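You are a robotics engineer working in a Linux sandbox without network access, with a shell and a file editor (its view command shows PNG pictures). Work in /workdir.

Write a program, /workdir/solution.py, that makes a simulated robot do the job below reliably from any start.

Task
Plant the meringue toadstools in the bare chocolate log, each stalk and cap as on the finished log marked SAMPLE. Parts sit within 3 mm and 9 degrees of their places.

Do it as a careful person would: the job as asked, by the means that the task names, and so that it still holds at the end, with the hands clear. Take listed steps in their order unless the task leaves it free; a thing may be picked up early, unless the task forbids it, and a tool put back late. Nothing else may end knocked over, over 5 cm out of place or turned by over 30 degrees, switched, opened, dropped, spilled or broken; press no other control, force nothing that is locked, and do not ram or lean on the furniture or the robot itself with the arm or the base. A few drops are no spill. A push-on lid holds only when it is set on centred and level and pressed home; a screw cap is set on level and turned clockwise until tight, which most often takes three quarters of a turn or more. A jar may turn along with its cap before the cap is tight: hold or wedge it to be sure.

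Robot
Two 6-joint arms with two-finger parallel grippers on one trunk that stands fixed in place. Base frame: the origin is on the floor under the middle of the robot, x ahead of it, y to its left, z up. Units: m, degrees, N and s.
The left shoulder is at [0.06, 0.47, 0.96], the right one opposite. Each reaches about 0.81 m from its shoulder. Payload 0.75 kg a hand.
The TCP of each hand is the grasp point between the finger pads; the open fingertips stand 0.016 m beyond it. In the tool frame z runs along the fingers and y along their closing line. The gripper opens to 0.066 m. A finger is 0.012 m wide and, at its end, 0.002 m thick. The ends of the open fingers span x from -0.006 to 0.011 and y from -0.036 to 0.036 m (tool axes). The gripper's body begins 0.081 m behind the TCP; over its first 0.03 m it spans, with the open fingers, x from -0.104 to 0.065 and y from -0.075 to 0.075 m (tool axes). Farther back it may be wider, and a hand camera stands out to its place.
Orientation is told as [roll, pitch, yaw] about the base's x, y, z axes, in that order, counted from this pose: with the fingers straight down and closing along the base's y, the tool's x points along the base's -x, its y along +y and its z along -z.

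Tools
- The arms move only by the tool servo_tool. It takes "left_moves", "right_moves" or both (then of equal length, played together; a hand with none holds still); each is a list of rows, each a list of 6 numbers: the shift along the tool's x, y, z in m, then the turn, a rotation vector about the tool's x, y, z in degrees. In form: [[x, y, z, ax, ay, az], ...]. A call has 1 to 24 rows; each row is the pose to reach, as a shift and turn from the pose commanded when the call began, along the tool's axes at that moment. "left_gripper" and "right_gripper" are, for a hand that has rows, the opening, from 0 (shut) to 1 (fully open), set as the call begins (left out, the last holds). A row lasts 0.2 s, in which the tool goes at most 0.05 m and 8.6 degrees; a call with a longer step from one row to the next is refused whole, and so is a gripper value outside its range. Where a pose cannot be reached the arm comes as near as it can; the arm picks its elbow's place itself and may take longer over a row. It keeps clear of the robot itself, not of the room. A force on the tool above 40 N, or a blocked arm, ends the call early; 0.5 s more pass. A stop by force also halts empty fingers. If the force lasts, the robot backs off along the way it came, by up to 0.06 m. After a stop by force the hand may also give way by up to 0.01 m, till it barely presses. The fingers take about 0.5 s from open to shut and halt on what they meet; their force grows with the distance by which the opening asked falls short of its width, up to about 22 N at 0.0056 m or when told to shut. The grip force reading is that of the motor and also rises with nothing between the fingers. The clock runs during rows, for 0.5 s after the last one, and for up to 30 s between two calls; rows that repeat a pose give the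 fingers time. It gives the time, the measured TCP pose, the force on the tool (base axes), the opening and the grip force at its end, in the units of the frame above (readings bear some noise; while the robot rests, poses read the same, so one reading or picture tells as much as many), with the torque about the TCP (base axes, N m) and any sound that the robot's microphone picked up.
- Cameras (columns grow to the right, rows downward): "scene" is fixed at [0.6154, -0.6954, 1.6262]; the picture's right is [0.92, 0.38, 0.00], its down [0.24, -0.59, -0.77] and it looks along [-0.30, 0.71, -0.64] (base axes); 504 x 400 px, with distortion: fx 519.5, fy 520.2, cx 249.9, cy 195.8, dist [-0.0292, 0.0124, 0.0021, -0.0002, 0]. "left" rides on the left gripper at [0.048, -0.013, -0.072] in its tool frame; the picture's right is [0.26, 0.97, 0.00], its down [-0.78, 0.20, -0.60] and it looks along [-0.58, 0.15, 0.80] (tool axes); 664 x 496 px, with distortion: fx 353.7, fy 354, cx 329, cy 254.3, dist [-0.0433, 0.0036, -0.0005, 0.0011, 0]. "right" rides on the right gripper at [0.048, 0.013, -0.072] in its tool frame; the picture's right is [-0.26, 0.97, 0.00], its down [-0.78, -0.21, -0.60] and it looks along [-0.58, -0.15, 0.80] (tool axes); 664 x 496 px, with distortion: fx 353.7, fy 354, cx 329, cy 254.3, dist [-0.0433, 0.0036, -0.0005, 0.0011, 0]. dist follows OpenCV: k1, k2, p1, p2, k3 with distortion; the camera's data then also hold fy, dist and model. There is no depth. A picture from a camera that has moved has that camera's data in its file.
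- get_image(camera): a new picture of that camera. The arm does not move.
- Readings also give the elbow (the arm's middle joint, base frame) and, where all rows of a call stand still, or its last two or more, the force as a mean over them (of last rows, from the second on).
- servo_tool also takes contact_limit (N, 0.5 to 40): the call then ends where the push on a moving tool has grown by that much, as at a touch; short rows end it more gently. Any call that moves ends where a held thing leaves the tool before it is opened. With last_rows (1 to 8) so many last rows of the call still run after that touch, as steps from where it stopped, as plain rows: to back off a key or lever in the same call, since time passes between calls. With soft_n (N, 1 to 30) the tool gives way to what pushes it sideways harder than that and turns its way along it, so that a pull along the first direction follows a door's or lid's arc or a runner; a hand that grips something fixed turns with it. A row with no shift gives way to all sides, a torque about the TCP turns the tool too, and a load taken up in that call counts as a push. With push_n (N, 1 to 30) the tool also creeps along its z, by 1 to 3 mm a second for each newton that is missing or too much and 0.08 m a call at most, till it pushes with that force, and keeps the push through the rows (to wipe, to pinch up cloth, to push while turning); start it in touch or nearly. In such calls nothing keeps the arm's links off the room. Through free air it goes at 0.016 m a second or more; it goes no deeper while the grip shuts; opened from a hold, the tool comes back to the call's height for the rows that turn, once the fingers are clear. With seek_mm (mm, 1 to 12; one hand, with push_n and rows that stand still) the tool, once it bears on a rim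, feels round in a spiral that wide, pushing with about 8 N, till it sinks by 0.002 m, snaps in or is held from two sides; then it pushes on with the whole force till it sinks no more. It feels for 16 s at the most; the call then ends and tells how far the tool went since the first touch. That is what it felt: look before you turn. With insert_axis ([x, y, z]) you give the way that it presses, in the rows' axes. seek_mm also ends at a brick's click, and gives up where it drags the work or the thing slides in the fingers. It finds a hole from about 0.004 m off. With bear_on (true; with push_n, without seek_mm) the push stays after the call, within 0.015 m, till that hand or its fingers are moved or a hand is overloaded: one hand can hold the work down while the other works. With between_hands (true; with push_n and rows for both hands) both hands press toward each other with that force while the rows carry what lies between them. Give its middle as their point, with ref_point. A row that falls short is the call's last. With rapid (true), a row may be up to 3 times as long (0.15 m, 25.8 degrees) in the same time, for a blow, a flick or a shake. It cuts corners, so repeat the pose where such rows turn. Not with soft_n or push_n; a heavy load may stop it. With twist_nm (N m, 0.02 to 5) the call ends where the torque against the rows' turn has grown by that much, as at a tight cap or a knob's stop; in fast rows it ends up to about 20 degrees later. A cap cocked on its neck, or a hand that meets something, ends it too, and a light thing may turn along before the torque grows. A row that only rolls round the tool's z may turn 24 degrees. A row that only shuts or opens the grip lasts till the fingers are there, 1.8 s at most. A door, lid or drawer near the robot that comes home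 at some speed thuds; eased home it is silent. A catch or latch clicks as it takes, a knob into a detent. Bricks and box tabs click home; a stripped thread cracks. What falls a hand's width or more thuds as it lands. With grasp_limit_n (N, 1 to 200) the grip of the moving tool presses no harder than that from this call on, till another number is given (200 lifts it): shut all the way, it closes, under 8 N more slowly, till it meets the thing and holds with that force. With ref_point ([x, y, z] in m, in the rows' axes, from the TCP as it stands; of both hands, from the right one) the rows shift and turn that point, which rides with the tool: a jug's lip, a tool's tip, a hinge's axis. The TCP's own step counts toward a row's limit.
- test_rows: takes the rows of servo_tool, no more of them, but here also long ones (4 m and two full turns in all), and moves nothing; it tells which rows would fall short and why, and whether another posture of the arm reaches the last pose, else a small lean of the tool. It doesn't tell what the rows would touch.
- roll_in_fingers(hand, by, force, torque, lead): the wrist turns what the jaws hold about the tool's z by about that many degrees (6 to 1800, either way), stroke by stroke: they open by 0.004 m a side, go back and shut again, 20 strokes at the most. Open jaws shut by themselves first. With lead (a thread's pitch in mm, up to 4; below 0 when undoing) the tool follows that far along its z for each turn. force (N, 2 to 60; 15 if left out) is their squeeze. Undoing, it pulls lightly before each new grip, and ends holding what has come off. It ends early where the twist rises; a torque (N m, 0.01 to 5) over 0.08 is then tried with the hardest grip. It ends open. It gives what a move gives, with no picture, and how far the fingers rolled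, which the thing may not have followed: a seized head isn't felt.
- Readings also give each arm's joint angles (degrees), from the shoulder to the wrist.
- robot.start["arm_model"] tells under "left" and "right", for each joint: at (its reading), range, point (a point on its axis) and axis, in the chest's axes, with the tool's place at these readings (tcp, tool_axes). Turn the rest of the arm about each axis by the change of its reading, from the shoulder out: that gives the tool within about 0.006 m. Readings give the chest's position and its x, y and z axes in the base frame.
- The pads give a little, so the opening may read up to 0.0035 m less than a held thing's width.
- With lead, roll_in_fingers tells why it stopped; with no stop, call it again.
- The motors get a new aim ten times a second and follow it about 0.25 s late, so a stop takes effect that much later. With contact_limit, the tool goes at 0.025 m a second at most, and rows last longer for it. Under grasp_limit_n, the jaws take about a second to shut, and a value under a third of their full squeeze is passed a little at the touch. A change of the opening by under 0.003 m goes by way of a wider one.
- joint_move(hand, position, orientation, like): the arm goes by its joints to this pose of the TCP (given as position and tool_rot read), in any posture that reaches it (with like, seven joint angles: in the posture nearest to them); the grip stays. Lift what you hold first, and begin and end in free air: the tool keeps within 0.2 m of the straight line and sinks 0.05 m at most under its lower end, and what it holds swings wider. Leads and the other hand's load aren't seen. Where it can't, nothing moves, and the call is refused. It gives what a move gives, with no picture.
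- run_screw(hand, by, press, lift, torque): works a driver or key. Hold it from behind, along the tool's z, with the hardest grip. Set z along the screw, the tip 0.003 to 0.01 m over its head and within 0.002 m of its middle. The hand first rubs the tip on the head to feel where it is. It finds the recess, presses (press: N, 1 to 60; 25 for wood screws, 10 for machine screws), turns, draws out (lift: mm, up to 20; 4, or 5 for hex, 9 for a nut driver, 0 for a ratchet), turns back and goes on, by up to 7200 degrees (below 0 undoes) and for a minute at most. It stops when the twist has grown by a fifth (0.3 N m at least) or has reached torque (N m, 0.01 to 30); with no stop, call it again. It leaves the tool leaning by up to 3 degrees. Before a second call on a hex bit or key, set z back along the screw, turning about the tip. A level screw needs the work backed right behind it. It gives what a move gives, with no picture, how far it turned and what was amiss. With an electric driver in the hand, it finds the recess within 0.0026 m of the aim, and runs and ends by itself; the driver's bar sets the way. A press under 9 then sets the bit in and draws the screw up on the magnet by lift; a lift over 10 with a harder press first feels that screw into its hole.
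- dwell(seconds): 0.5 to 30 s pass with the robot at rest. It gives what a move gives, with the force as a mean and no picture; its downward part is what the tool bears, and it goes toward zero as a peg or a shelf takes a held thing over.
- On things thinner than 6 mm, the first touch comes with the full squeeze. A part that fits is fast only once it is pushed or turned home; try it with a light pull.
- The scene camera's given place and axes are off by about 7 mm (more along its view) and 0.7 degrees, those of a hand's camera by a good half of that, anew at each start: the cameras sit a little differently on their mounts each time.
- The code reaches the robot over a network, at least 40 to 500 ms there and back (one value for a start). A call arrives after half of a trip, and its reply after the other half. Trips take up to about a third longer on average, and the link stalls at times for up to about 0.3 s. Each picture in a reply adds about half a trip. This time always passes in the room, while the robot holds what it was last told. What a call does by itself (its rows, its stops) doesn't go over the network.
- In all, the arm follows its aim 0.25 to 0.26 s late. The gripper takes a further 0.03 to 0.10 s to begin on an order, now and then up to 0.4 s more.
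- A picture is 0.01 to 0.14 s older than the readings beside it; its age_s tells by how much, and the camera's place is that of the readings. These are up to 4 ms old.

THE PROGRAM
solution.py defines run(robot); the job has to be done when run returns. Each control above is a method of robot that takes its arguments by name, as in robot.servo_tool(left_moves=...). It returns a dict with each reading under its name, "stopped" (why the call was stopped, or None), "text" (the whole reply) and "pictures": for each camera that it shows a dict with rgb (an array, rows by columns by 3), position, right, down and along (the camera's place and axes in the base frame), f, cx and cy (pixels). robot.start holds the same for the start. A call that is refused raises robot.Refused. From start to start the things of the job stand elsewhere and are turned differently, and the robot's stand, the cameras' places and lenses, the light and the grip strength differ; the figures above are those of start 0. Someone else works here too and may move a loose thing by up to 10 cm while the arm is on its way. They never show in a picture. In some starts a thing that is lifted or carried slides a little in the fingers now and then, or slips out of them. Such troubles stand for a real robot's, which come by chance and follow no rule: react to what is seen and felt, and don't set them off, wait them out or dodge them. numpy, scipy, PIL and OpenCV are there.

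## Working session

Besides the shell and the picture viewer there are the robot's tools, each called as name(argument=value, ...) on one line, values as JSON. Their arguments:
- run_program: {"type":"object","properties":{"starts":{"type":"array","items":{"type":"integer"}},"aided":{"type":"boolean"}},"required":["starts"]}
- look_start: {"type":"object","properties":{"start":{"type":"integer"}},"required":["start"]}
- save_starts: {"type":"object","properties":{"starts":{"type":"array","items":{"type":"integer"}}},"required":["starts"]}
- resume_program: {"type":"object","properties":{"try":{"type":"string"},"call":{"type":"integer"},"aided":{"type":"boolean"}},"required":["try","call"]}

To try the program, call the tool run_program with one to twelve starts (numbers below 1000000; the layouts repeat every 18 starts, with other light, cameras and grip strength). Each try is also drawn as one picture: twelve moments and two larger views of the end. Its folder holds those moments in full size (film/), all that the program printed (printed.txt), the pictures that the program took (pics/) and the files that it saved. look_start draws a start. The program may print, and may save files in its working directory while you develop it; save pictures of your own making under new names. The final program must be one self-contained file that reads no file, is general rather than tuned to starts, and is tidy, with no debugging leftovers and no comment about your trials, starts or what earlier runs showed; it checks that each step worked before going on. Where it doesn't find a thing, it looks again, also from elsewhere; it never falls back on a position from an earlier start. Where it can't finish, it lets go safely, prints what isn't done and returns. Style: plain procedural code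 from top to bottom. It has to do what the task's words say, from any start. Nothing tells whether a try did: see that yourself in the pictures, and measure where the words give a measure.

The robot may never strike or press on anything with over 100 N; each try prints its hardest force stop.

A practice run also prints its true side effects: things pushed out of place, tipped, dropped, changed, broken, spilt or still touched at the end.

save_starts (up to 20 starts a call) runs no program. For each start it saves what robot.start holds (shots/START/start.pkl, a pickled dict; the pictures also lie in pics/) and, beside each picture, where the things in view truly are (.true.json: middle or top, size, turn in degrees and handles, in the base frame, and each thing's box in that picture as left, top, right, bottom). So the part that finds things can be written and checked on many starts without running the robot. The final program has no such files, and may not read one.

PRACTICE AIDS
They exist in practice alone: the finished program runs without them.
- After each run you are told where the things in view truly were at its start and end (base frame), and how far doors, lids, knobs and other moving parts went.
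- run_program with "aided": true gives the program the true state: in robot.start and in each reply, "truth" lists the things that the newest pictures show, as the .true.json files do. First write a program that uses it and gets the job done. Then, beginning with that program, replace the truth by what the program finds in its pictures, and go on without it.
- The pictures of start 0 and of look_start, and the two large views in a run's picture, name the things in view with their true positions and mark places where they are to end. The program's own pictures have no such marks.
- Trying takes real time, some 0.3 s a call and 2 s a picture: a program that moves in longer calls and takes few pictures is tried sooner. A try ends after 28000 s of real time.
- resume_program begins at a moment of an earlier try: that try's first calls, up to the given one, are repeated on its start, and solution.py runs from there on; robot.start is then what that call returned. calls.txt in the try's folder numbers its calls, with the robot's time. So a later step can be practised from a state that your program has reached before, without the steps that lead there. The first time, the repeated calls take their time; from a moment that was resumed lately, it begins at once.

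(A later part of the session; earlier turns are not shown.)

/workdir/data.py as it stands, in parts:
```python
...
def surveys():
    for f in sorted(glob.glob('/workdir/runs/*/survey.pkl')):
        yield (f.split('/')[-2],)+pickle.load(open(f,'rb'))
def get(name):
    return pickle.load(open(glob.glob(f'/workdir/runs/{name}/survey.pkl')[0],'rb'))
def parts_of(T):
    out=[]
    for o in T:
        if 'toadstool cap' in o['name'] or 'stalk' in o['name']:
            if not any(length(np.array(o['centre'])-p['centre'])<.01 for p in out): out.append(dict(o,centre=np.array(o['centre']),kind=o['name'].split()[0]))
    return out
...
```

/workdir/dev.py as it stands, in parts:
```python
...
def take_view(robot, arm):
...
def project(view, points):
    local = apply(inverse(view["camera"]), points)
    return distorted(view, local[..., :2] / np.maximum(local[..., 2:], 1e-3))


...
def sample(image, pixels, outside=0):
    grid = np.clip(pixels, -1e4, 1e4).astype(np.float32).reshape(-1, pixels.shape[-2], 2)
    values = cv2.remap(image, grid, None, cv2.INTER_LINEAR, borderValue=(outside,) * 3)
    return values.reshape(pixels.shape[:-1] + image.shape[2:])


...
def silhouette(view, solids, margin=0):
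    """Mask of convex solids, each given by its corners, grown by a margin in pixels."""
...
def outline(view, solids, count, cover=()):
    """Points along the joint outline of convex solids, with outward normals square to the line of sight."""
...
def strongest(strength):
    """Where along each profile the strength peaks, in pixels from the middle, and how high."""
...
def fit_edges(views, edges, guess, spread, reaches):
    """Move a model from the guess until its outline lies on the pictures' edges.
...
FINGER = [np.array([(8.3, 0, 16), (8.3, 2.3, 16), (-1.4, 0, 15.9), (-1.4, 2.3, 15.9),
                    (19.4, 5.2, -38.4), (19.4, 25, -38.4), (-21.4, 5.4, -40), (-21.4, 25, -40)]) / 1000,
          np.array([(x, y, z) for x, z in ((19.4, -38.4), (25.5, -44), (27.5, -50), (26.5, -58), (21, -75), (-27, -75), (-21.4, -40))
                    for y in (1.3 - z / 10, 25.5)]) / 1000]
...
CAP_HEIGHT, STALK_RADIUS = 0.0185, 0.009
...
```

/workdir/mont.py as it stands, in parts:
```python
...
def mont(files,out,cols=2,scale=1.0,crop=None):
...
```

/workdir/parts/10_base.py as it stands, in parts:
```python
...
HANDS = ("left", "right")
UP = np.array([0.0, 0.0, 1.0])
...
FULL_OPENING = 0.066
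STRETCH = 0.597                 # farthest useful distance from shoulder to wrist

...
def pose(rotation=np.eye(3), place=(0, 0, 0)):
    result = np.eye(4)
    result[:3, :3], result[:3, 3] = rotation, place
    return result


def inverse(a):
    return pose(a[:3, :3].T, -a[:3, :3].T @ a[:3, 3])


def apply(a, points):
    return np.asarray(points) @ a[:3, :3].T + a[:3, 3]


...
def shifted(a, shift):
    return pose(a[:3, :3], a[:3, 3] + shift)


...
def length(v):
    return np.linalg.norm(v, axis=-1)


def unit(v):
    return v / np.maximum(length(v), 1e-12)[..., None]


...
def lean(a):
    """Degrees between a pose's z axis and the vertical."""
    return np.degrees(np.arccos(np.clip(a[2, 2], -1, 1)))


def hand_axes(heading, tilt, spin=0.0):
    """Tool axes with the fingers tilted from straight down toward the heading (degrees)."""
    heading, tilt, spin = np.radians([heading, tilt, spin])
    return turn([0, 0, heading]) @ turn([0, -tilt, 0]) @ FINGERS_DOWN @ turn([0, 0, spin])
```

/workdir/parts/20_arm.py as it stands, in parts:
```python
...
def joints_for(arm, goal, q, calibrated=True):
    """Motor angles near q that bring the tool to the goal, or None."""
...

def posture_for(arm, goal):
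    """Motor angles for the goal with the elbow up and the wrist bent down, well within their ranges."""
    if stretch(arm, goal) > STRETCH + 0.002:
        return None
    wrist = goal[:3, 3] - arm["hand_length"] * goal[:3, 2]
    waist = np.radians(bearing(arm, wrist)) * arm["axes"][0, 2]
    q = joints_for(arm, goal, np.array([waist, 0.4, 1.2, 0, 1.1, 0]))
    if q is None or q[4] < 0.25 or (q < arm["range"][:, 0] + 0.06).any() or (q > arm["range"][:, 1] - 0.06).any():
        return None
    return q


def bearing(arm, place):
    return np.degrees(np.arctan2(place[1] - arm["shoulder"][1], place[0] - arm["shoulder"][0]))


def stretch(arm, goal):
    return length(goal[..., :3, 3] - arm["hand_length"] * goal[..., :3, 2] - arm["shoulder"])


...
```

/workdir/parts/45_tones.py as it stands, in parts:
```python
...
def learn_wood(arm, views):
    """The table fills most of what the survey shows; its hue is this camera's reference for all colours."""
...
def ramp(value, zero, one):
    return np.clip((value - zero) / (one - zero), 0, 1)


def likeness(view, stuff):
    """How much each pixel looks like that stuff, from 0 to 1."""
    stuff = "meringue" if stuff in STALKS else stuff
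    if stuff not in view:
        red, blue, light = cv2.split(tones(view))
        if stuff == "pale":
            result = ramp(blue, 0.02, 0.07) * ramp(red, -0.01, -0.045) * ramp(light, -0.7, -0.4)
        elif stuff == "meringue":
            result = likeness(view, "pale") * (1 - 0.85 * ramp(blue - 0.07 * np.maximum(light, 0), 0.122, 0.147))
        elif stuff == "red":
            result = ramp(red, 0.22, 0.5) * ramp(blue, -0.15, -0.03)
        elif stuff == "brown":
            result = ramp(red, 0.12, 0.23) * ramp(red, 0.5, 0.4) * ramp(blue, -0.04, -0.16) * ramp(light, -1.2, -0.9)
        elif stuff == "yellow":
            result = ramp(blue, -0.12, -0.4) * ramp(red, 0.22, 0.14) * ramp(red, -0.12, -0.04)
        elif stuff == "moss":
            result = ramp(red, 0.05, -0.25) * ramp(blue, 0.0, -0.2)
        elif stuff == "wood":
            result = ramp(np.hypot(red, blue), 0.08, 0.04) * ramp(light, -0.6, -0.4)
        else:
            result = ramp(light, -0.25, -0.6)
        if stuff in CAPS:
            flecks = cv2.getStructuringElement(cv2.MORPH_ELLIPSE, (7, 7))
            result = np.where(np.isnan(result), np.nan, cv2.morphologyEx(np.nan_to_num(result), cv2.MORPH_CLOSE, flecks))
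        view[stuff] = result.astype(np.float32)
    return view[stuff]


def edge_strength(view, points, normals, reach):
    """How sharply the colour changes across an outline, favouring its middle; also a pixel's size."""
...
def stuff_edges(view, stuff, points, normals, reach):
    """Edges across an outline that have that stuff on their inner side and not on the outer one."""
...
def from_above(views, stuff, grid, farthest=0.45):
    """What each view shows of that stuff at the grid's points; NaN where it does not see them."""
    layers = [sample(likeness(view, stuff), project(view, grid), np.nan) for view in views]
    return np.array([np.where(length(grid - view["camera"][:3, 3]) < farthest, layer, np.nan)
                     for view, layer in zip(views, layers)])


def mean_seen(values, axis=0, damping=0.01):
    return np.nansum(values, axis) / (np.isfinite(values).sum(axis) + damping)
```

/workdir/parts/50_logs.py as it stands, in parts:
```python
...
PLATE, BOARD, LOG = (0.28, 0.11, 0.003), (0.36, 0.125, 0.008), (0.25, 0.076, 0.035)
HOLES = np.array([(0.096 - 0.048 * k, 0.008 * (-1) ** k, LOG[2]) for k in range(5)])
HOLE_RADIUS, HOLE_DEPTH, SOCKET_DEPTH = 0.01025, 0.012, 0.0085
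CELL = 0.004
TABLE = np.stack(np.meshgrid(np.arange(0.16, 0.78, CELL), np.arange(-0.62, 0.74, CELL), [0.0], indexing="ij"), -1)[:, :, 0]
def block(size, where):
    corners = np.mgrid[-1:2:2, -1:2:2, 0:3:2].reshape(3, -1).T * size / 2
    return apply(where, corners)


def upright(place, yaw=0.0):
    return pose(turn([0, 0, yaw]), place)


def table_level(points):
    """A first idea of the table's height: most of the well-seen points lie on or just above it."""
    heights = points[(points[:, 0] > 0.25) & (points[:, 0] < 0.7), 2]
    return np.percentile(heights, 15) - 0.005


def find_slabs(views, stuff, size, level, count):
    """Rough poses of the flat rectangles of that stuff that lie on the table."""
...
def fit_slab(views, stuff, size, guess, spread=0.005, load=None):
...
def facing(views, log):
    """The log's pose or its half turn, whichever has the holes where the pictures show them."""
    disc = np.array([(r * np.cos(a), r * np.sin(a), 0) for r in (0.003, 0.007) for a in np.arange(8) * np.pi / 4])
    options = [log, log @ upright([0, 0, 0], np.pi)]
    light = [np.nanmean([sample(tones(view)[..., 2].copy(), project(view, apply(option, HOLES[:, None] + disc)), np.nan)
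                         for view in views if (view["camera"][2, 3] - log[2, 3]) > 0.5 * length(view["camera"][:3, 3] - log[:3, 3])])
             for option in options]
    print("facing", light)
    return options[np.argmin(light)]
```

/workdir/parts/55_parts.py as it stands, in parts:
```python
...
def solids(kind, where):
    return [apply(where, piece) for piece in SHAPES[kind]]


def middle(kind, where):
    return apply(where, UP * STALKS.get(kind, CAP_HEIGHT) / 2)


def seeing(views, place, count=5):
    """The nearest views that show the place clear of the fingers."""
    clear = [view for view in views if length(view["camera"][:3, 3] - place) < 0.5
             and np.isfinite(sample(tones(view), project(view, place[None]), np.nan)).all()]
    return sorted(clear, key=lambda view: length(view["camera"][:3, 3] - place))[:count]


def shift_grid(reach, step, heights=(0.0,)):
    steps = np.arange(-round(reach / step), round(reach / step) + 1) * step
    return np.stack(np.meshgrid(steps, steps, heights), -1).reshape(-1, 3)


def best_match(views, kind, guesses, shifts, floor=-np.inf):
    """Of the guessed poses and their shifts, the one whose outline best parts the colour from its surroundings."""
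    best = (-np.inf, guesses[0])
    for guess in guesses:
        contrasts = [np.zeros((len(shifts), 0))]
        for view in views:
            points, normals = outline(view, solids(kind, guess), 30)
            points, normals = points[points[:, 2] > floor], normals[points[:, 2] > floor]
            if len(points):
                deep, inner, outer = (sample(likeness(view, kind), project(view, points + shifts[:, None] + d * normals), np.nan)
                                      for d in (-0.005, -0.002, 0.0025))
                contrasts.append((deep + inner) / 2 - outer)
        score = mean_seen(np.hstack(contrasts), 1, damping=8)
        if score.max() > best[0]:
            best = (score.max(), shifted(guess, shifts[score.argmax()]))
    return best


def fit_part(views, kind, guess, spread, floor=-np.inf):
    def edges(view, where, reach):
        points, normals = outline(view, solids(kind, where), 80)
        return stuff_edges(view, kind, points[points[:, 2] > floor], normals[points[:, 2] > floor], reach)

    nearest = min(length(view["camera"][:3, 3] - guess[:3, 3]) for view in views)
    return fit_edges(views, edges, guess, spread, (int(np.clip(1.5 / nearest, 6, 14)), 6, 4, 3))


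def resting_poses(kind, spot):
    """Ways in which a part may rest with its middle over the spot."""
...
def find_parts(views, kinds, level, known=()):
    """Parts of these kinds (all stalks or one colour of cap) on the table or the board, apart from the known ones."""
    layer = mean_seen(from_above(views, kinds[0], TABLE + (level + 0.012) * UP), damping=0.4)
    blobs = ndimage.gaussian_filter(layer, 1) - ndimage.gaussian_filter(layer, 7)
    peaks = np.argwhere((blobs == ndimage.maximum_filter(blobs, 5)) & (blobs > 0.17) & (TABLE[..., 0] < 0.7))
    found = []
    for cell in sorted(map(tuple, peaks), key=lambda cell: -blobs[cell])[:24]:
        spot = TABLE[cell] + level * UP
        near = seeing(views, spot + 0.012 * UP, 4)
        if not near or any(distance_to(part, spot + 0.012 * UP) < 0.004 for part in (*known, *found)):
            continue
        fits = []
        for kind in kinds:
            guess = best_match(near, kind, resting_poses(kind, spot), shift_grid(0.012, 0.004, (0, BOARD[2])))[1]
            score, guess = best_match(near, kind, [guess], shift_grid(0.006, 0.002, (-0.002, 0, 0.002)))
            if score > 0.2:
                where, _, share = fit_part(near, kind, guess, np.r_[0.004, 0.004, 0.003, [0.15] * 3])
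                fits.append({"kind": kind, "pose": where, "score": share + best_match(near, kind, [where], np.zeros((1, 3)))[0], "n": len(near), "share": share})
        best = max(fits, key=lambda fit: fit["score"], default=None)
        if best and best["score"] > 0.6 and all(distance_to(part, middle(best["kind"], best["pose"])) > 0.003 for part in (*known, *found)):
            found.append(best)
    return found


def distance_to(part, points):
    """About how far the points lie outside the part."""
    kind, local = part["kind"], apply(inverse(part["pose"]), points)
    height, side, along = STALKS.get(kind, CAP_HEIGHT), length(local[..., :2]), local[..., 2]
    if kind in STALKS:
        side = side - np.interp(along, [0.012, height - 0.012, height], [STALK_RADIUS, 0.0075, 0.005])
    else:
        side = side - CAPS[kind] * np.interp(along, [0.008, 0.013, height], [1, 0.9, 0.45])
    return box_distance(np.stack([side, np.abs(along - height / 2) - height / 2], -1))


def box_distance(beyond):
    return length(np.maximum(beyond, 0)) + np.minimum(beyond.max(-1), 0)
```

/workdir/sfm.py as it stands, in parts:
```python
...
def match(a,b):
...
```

View /workdir/v/a.png

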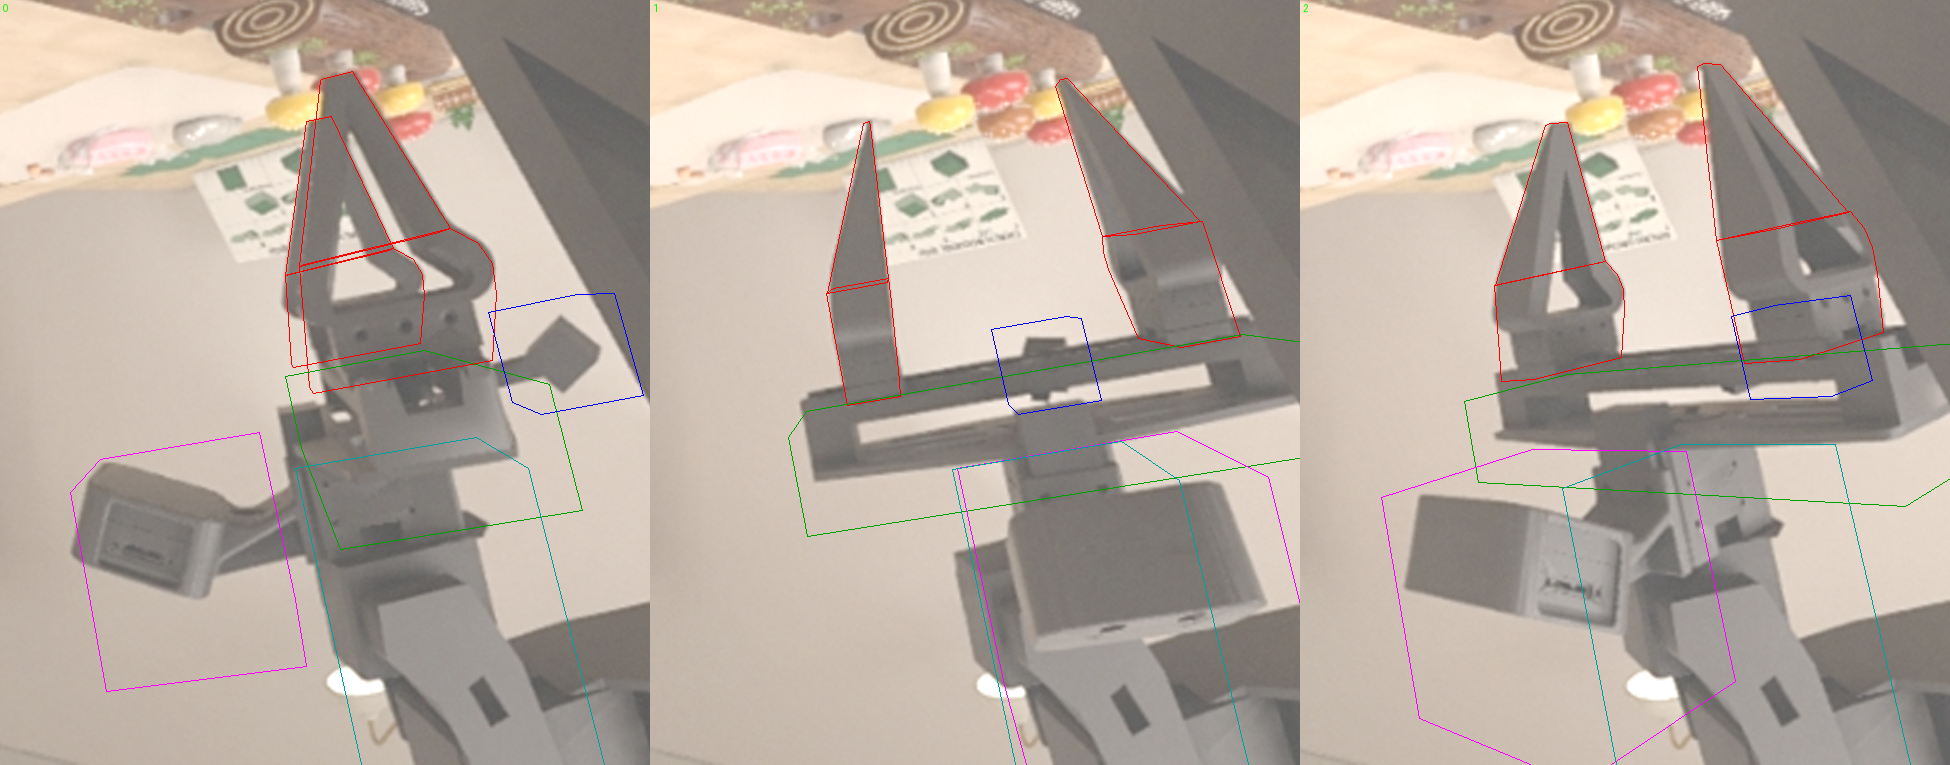

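```bash
cd /workdir; python3 - <<'E'
p='/workdir/parts/20_arm.py'; s=open(p).read()
a=s.index('def posture_for'); b=s.index('def bearing')
s=s[:a]+'''def rough_posture(arm, goals):
    """Motor angles for many tool poses at once, elbow up, to about a degree; NaN where out of range."""
    wrist = goals[:, :3, 3] - arm["hand_length"] * goals[:, :3, 2] - arm["shoulder"]
    span, sense = np.minimum(length(wrist), 0.605), np.sign(arm["axes"][0, 2])
    waist, slant = np.arctan2(wrist[:, 1], wrist[:, 0]), np.arctan2(length(wrist[:, :2]), wrist[:, 2])
    upper = slant - np.arccos((UPPER_ARM ** 2 + span ** 2 - FOREARM ** 2) / (2 * UPPER_ARM * span)) - CRANK
    fore = slant + np.arccos((FOREARM ** 2 + span ** 2 - UPPER_ARM ** 2) / (2 * FOREARM * span))
    rest = Rotation.from_euler("ZY", np.c_[waist, fore]).as_matrix().transpose(0, 2, 1) @ goals[:, :3, :3]
    roll, twist = np.arctan2(rest[:, 1, 2], rest[:, 0, 2]), np.arctan2(rest[:, 2, 1], -rest[:, 2, 0])
    bend = np.arccos(np.clip(rest[:, 2, 2], -1, 1))
    q = np.c_[sense * waist, upper, fore - upper, sense * roll, bend, sense * twist] - arm["errors"][:6]
    usable = (q > arm["range"][:, 0] + 0.1).all(1) & (q < arm["range"][:, 1] - 0.1).all(1)
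    return np.where((usable & (bend > 0.3) & (length(wrist) < STRETCH))[:, None], q, np.nan)


def posture_for(arm, goal):
    q = rough_posture(arm, goal[None])[0]
    return joints_for(arm, goal, q) if np.isfinite(q).all() else None


'''+s[b:]
open(p,'w').write(s)
p='/workdir/parts/10_base.py'; s=open(p).read()
s=s.replace('''STRETCH = 0.597 ''','''UPPER_ARM, FOREARM, CRANK = 0.3059, 0.3, 0.196      # the upper arm is cranked by that angle
STRETCH = 0.597 ''')
open(p,'w').write(s)

p='/workdir/parts/45_tones.py'; s=open(p).read()
s=s.replace('''            result = likeness(view, "pale") * (1 - 0.85 * ramp(blue - 0.07 * np.maximum(light, 0), 0.122, 0.147))
''','''            cool = ramp(blue - 0.07 * np.maximum(light, 0), 0.122, 0.147)
            result = likeness(view, "pale") * (1 - (0.3 + 0.55 * view.get("marble", 0)) * cool)
''')
open(p,'w').write(s)

p='/workdir/parts/50_logs.py'; s=open(p).read()
s=s.replace('''    print("facing", light)
''','')
s+='''def rim_edges(view, log, holes, reach):
    angles = np.linspace(0, 2 * np.pi, 28, endpoint=False)
    spokes = np.c_[np.cos(angles), np.sin(angles), 0 * angles]
    points = apply(log, (HOLES[holes][:, None] + HOLE_RADIUS * spokes).reshape(-1, 3))
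    along = np.tile(np.cross(spokes, UP), (len(holes), 1)) @ log[:3, :3].T
    normals = unit(np.cross(along, points - view["camera"][:3, 3]))
    strength, size = edge_strength(view, points, normals, reach)
    offsets, peak = strongest(strength)
    seen = np.isfinite(strength[:, strength.shape[1] // 2])
    return points[seen], normals[seen], offsets[seen], ramp(peak, 0.04, 0.12)[seen], size[seen]


def fit_log(views, guess, holes, spread):
    """The log's pose from its plate's outline and the rims of these empty holes."""
    def edges(view, where, reach):
        found = [stuff_edges(view, "dark", *outline(view, [block(PLATE, where)], 150, [block(LOG, where)]), reach)]
        if holes:
            found.append(rim_edges(view, where, holes, min(reach, 5)))
        return [np.concatenate(column) for column in zip(*found)]

    return fit_edges(views, edges, guess, spread, (14, 8, 5, 3))


'''
open(p,'w').write(s)

p='/workdir/parts/55_parts.py'; s=open(p).read()
a=s.index('def best_match'); b=s.index('def fit_part')
s=s[:a]+'''def best_match(views, kind, guess, shifts=np.zeros((1, 3)), floor=-np.inf, band=0.0025):
    """The shift of the guess whose outline best parts the part's colour from its surroundings: contrast and pose."""
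    contrasts = [np.zeros((len(shifts), 0))]
    for view in views:
        points, normals = outline(view, solids(kind, guess), 30)
        points, normals = points[points[:, 2] > floor], normals[points[:, 2] > floor]
        if len(points):
            deep, inner, outer = (sample(likeness(view, kind), project(view, points + shifts[:, None] + d * normals), np.nan)
                                  for d in (-0.005, -0.002, band))
            contrasts.append((deep + inner) / 2 - outer)
    score = mean_seen(np.hstack(contrasts), 1, damping=8)
    return score.max(), shifted(guess, shifts[score.argmax()])


'''+s[b:]
a=s.index('        fits = []'); b=s.index('def distance_to')
s=s[:a]+'''        best = max((part_at(near, kind, spot) for kind in kinds), key=lambda part: part["score"])
        if best["score"] > 1.25 and all(distance_to(part, middle(best["kind"], best["pose"])) > 0.003 for part in (*known, *found)):
            found.append(best)
    return found


def part_at(views, kind, spot):
    """The best fit of that kind of part resting near the spot; a true one scores about 1.3 to 2."""
    shifts = shift_grid(0.012, 0.004, (0, BOARD[2]))
    rough = [best_match(views, kind, guess, shifts, band=0.0035) for guess in resting_poses(kind, spot)]
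    best = {"kind": kind, "pose": rough[0][1], "score": 0}
    for _, guess in sorted(rough, key=lambda match: -match[0])[:4]:
        contrast, guess = best_match(views, kind, guess, shift_grid(0.006, 0.002, (-0.002, 0, 0.002)))
        if contrast > 0.3:
            where, _, share = fit_part(views, kind, guess, np.r_[0.004, 0.004, 0.003, [0.15] * 3])
            score = share + best_match(views, kind, where)[0]
            if score > best["score"]:
                best.update(pose=where, score=score)
    return best


'''+s[b:]
s+='''def cap_seat(stalk):
    """Where a cap sits in its stalk's frame."""
    return upright(UP * (STALKS[stalk] - SOCKET_DEPTH))


def stalk_seat(hole):
    """Where a stalk stands in the log's frame."""
    return upright(HOLES[hole] - HOLE_DEPTH * UP)


def read_toadstools(views, log):
    """For each hole of the log the stalk and cap that the pictures show best: contrast, stalk, cap."""
    return [max((best_match(seeing(views, apply(seat, 0.01 * UP), 6), cap, seat, shift_grid(0.002, 0.002))[0], stalk, cap)
                for stalk in STALKS for cap in CAPS for seat in [log @ stalk_seat(hole) @ cap_seat(stalk)])
            for hole in range(len(HOLES))]


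'''
open(p,'w').write(s)
E
cat > parts/60_plan.py <<'E'
# ---------------------------------------------------------------- room for the hand

def lattice(low, high, step):
    axes = [np.linspace(a, b, int((b - a) / step) + 2) for a, b in zip(low, high)]
    return np.stack(np.meshgrid(*axes), -1).reshape(-1, 3)


# Points all over the gripper's rail, its two camera housings and the wrist, and over one finger.
BODY = np.vstack([lattice((-0.027, -0.076, -0.106), (0.024, 0.076, -0.08), 0.018),
                  lattice((0.04, -0.024, -0.092), (0.066, 0.024, -0.068), 0.016),
                  lattice((-0.105, -0.028, -0.135), (-0.05, 0.028, -0.098), 0.02),
                  lattice((-0.035, -0.028, -0.22), (0.028, 0.028, -0.115), 0.03)])
FINGER_POINTS = np.vstack([FINGER[0][:4] + s * (FINGER[0][4:] - FINGER[0][:4]) for s in np.linspace(0, 1, 10) ** 1.3] + [FINGER[1]])


def hand_points(opening):
    finger = FINGER_POINTS + [0, opening / 2, 0]
    return np.vstack([finger, finger * [1, -1, 1], BODY])


def standing(job):
    """Everything small that the hand could knock over."""
    planted = [{"kind": kind, "pose": job["log"] @ seat} for slot in job["slots"] for kind, seat in slot["planted"]]
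    return job["parts"] + planted + job["samples"]


def room(job, points, skip=None):
    """The points' distances from the table, board and logs, and from the small things on them."""
    firm, frail = points[..., 2] - job["level"], np.full(points.shape[:-1], 0.1)
    slabs = [(size, job[log]) for log in ("log", "sample") for size in (PLATE, LOG)] + [(BOARD, b) for b in job["boards"]]
    for size, where in slabs:
        firm = np.minimum(firm, box_distance(np.abs(apply(inverse(where), points) - size[2] / 2 * UP) - np.array(size) / 2))
    for part in standing(job):
        near = length(points - part["pose"][:3, 3]) < 0.1
        if part is not skip and near.any():
            frail[near] = np.minimum(frail[near], distance_to(part, points[near]))
    return firm, frail


def table_cells(points):
    cells = np.round((points[..., :2] - TABLE[0, 0, :2]) / CELL).astype(int)
    return tuple(np.moveaxis(np.clip(cells, 0, np.array(TABLE.shape[:2]) - 1), -1, 0))


# ---------------------------------------------------------------- choosing grips

HEADINGS = np.array([upright([0, 0, 0], a) for a in np.radians(np.arange(0, 360, 10))])
LOWEST_TIP = {"short": 0.0145, "tall": 0.02} | dict.fromkeys(CAPS, 0.0022)     # over the part's base
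PAD = np.array([0.0032, 0, 0.016])                                              # middle of the fingertips


def width_of(kind):
    return 2 * CAPS.get(kind, STALK_RADIUS)


def grip_pose(kind, tilt, depth):
    """The tool in a part's frame: the fingers tilted from its axis and reaching past it by the depth."""
    axes, pad = hand_axes(0, tilt), PAD - depth * UP
    lowest = ((FINGER[0][:4] - pad) @ axes[2]).min()
    return pose(axes, UP * (LOWEST_TIP[kind] - lowest) - axes @ pad)


def grips_for(part):
    """Grips that suit the way the part rests, each with a cost."""
    kind = part["kind"]
    if kind in STALKS and lean(part["pose"]) > 45:
        return [(grip_pose(kind, tilt, 0.0038), 0.5) for tilt in (-45, -40, -35, -30, -25, 35, 40, 45, 50, 55, 60, 65)]
    return [(grip_pose(kind, tilt, 0.002 if kind in CAPS else 0.007), ((tilt - 15) / 35) ** 2) for tilt in range(0, 61, 5)]


def squared(where):
    """The same part's pose, turned about its axis so that its y axis is level."""
    axis = where[:3, 2]
    level = unit(np.cross(UP, axis)) if abs(axis[2]) < 0.999 else unit(np.cross(axis, [1, 0, 0]))
    return pose(np.c_[np.cross(level, axis), level, axis], where[:3, 3])


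def best_tool(job, arm, where, grip, opening, skip=None):
    """The easiest tool pose that has this grip on a part at that pose: its cost and the pose."""
    tools = squared(where) @ HEADINGS @ grip
    raised = tools + np.outer([0, 0, 0.025, 0], [0, 0, 0, 1])
    q = rough_posture(arm, tools) + 0 * rough_posture(arm, raised)
    cost = 4 * ramp(stretch(arm, raised), 0.55, STRETCH) ** 2 + (q[:, 3] / 1.5) ** 2 + (q[:, 5] / 2) ** 2 + ramp(q[:, 4], 0.6, 0.3)
    hand = hand_points(opening)
    doubt = np.interp(hand[:, 2], [-0.08, 0.016], [0.005, 0])
    best = (np.inf, None)
    for k in np.argsort(cost):
        if not cost[k] < best[0]:
            break
        points = apply(tools[k], hand) + np.array([0, 0.012, 0.025])[:, None, None] * UP
        firm, frail = (distance - doubt for distance in room(job, points, skip))
        if firm.min() > 0.0008 and frail.min() > 0.0015:
            crowding = (4 * np.exp(-frail.min() / 0.005) + 2 * np.exp(-firm[:, hand[:, 2] < -0.02].min() / 0.005)
                        + 3 * job["clutter"][table_cells(points[0, -len(BODY):])].any())
            best = min(best, (cost[k] + crowding, tools[k]), key=lambda option: option[0])
    return best


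def plan_move(job, part, target):
    """The easiest way for one hand to take the part to the target pose, or None."""
    width, plans = width_of(part["kind"]), []
    for arm in job["arms"].values():
        for grip, cost in grips_for(part):
            cost += best_tool(job, arm, target, grip, width + 0.008, part)[0]
            for play, pinch in ((0.014, 0), (0.008, 1)):
                taking, tool = best_tool(job, arm, part["pose"], grip, width + play, part) if np.isfinite(cost) else (np.inf, None)
                if tool is not None:
                    plans.append({"cost": cost + taking + pinch, "part": part, "target": target, "arm": arm,
                                  "grip": grip, "tool": tool, "opening": width + play})
    return min(plans, key=lambda plan: plan["cost"], default=None)


E
cat > parts/75_scene.py <<'E'
def mark_marble(job, view):
    view["marble"] = silhouette(view, [block(BOARD, board) for board in job["boards"]], margin=4)
    return view


def look(job, arm):
    return mark_marble(job, take_view(job["robot"], arm))


def map_table(job, views):
    """Where the table is bare, and where things stand that are no part of the job."""
    known = [block(size, job[log]) for log in ("log", "sample") for size in (PLATE, LOG)]
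    known += [block(BOARD, board) for board in job["boards"]] + [s for part in standing(job) for s in solids(part["kind"], part["pose"])]
    grid = TABLE + job["level"] * UP
    wood = from_above(views, "wood", grid, 0.6)
    for view, layer in zip(views, wood):
        layer[sample(silhouette(view, known, margin=8), project(view, grid)) > 0] = np.nan
    job["bare"] = mean_seen(wood) > 0.6
    foreign = np.isfinite(wood).any(0) & ~(wood > 0.4).any(0) & (TABLE[..., 0] > 0.4)
    job["clutter"] = ndimage.binary_dilation(ndimage.binary_opening(foreign, iterations=2), iterations=3)


def read_scene(job, views, level):
    """Find both logs, the board and the loose parts, and read what the sample shows; False if the logs aren't found."""
    logs = [fit_slab(views, "dark", PLATE, guess, load=LOG)[0] for guess in find_slabs(views, "dark", PLATE, level, 2)]
    if len(logs) < 2:
        return False
    job["level"] = np.mean([log[2, 3] for log in logs])
    job["boards"] = [fit_slab(views, "pale", BOARD, guess)[0] for guess in find_slabs(views, "pale", BOARD, job["level"], 1)]
    for view in views:
        mark_marble(job, view)
    readings = [(read_toadstools(views, log @ upright([0, 0, 0], yaw)), k, yaw) for k, log in enumerate(logs) for yaw in (0, np.pi)]
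    toadstools, k, yaw = max(readings, key=lambda reading: sum(contrast for contrast, _, _ in reading[0]))
    job["sample"], job["log"] = logs[k] @ upright([0, 0, 0], yaw), facing(views, logs[1 - k])
    job["slots"] = [{"hole": hole, "stalk": stalk, "cap": cap, "planted": []} for hole, (_, stalk, cap) in enumerate(toadstools)]
    job["samples"] = []
    for slot in job["slots"]:
        seat = job["sample"] @ stalk_seat(slot["hole"])
        job["samples"] += [{"kind": slot["stalk"], "pose": seat}, {"kind": slot["cap"], "pose": seat @ cap_seat(slot["stalk"])}]
    print("sample:", ", ".join("%s cap on %s stalk (%.2f)" % (cap, stalk, contrast) for contrast, stalk, cap in toadstools))
    job["parts"] = [part for kinds in (list(STALKS), *([cap] for cap in CAPS)) for part in find_parts(views, kinds, job["level"])]
    map_table(job, views)
    return min(toadstools)[0] > 0.25


E
./mk.sh; cat > an9.py <<'E'
from data import *; from mont import mont; import time,warnings; warnings.simplefilter('ignore')
ims=[]
for name,arms,views,pts,T in surveys():
    t=time.time()
    for h in HANDS: learn_wood(arms[h],[v for v in views if v['arm']['hand']==h])
    job={'arms':arms}; print(name,read_scene(job,views,table_level(pts)),round(time.time()-t)); TP=parts_of(T)
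    for p in job['parts']:
        c=middle(p['kind'],p['pose']); o=min(TP,key=lambda o:length(o['centre']-c)); ok=length(o['centre']-c)<.015 and o['kind']==p['kind']; o['hit']=o.get('hit',0)+ok
        if not ok or p['score']<1.5 or abs(lean(p['pose'])-o['tilt'])>4: print('    ',p['kind'],c,'score %.2f lean %.0f/%.0f'%(p['score'],lean(p['pose']),o['tilt']),'' if ok else 'FALSE')
    print('   missed',[(o['kind'],o['centre']) for o in TP if not o.get('hit')])
    print('   sample caps',np.array([(inverse(s['pose'])@fit_part(seeing(views,s['pose'][:3,3]),s['kind'],s['pose'],np.r_[[.003]*3,[.01]*3])[0])[:3,3]*1000 for s in job['samples'][1::2]]).round(1).tolist())
    ims.append(np.uint8(job['bare'][::-1,::-1,None]*np.array([0,200,0])+job['clutter'][::-1,::-1,None]*np.array([255,0,0])))
    pickle.dump(job,open(f'v/job_{name}.pkl','wb'))
mont(ims,'v/a.png',3,1.5)
E
python3 an9.py
```

```text
sample: yellow cap on tall stalk (0.92), red cap on short stalk (0.89), brown cap on tall stalk (0.84), yellow cap on short stalk (0.89), red cap on tall stalk (0.92)
009_start10 True 43
     yellow [ 0.38 -0.18  0.92] score 1.88 lean 4/0 
   missed []
   sample caps [[0.3, -1.3, 0.1], [0.3, -1.0, -0.4], [0.0, -1.2, -0.2], [0.5, -1.1, -0.2], [0.0, -0.7, -0.4]]
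sample: yellow cap on tall stalk (0.92), red cap on short stalk (0.92), brown cap on tall stalk (0.85), yellow cap on short stalk (0.88), red cap on tall stalk (0.84)
009_start2 True 42
   missed []
   sample caps [[0.0, 0.2, -1.0], [-0.0, 0.0, -0.9], [-0.2, -0.0, -0.9], [0.3, -0.4, -0.6], [-0.5, 0.0, -0.8]]
sample: yellow cap on tall stalk (0.93), red cap on short stalk (0.93), brown cap on tall stalk (0.89), yellow cap on short stalk (0.85), red cap on tall stalk (0.89)
009_start3 True 39
     tall [0.35 0.35 0.93] score 1.48 lean 0/0 
   missed []
   sample caps [[0.6, -0.9, -0.4], [0.4, -0.8, -0.5], [0.6, -0.9, -0.1], [0.9, -1.6, 0.3], [0.5, -0.8, -0.1]]
sample: yellow cap on tall stalk (0.92), red cap on short stalk (0.90), brown cap on tall stalk (0.89), yellow cap on short stalk (0.90), red cap on tall stalk (0.93)
009_start4 True 41
     brown [ 0.35 -0.15  0.92] score 1.48 lean 2/0 
   missed []
   sample caps [[0.1, -0.6, -0.9], [-0.1, -0.6, -0.8], [0.1, -0.7, -0.8], [0.4, -1.0, -0.5], [-0.0, -0.3, -1.0]]
sample: yellow cap on tall stalk (0.92), red cap on short stalk (0.86), brown cap on tall stalk (0.81), yellow cap on short stalk (0.89), red cap on tall stalk (0.92)
009_start5 True 39
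     short [ 0.7  -0.6   0.91] score 1.33 lean 101/0 FALSE
     yellow [0.31 0.01 0.91] score 1.89 lean 16/20 
     yellow [ 0.5  -0.29  0.91] score 1.85 lean 4/0 
   missed []
   sample caps [[0.4, -0.5, -0.7], [0.3, -0.7, -0.9], [0.1, -0.5, -0.9], [0.0, -0.9, -0.8], [-0.2, 0.0, -0.9]]
sample: yellow cap on tall stalk (0.91), red cap on short stalk (0.88), brown cap on tall stalk (0.85), yellow cap on short stalk (0.84), red cap on tall stalk (0.85)
009_start8 True 43
   missed []
   sample caps [[0.3, -0.3, -0.5], [0.1, -0.3, -0.7], [-0.1, -0.3, -0.3], [0.1, -1.2, -0.1], [-0.4, -0.2, -0.6]]
```

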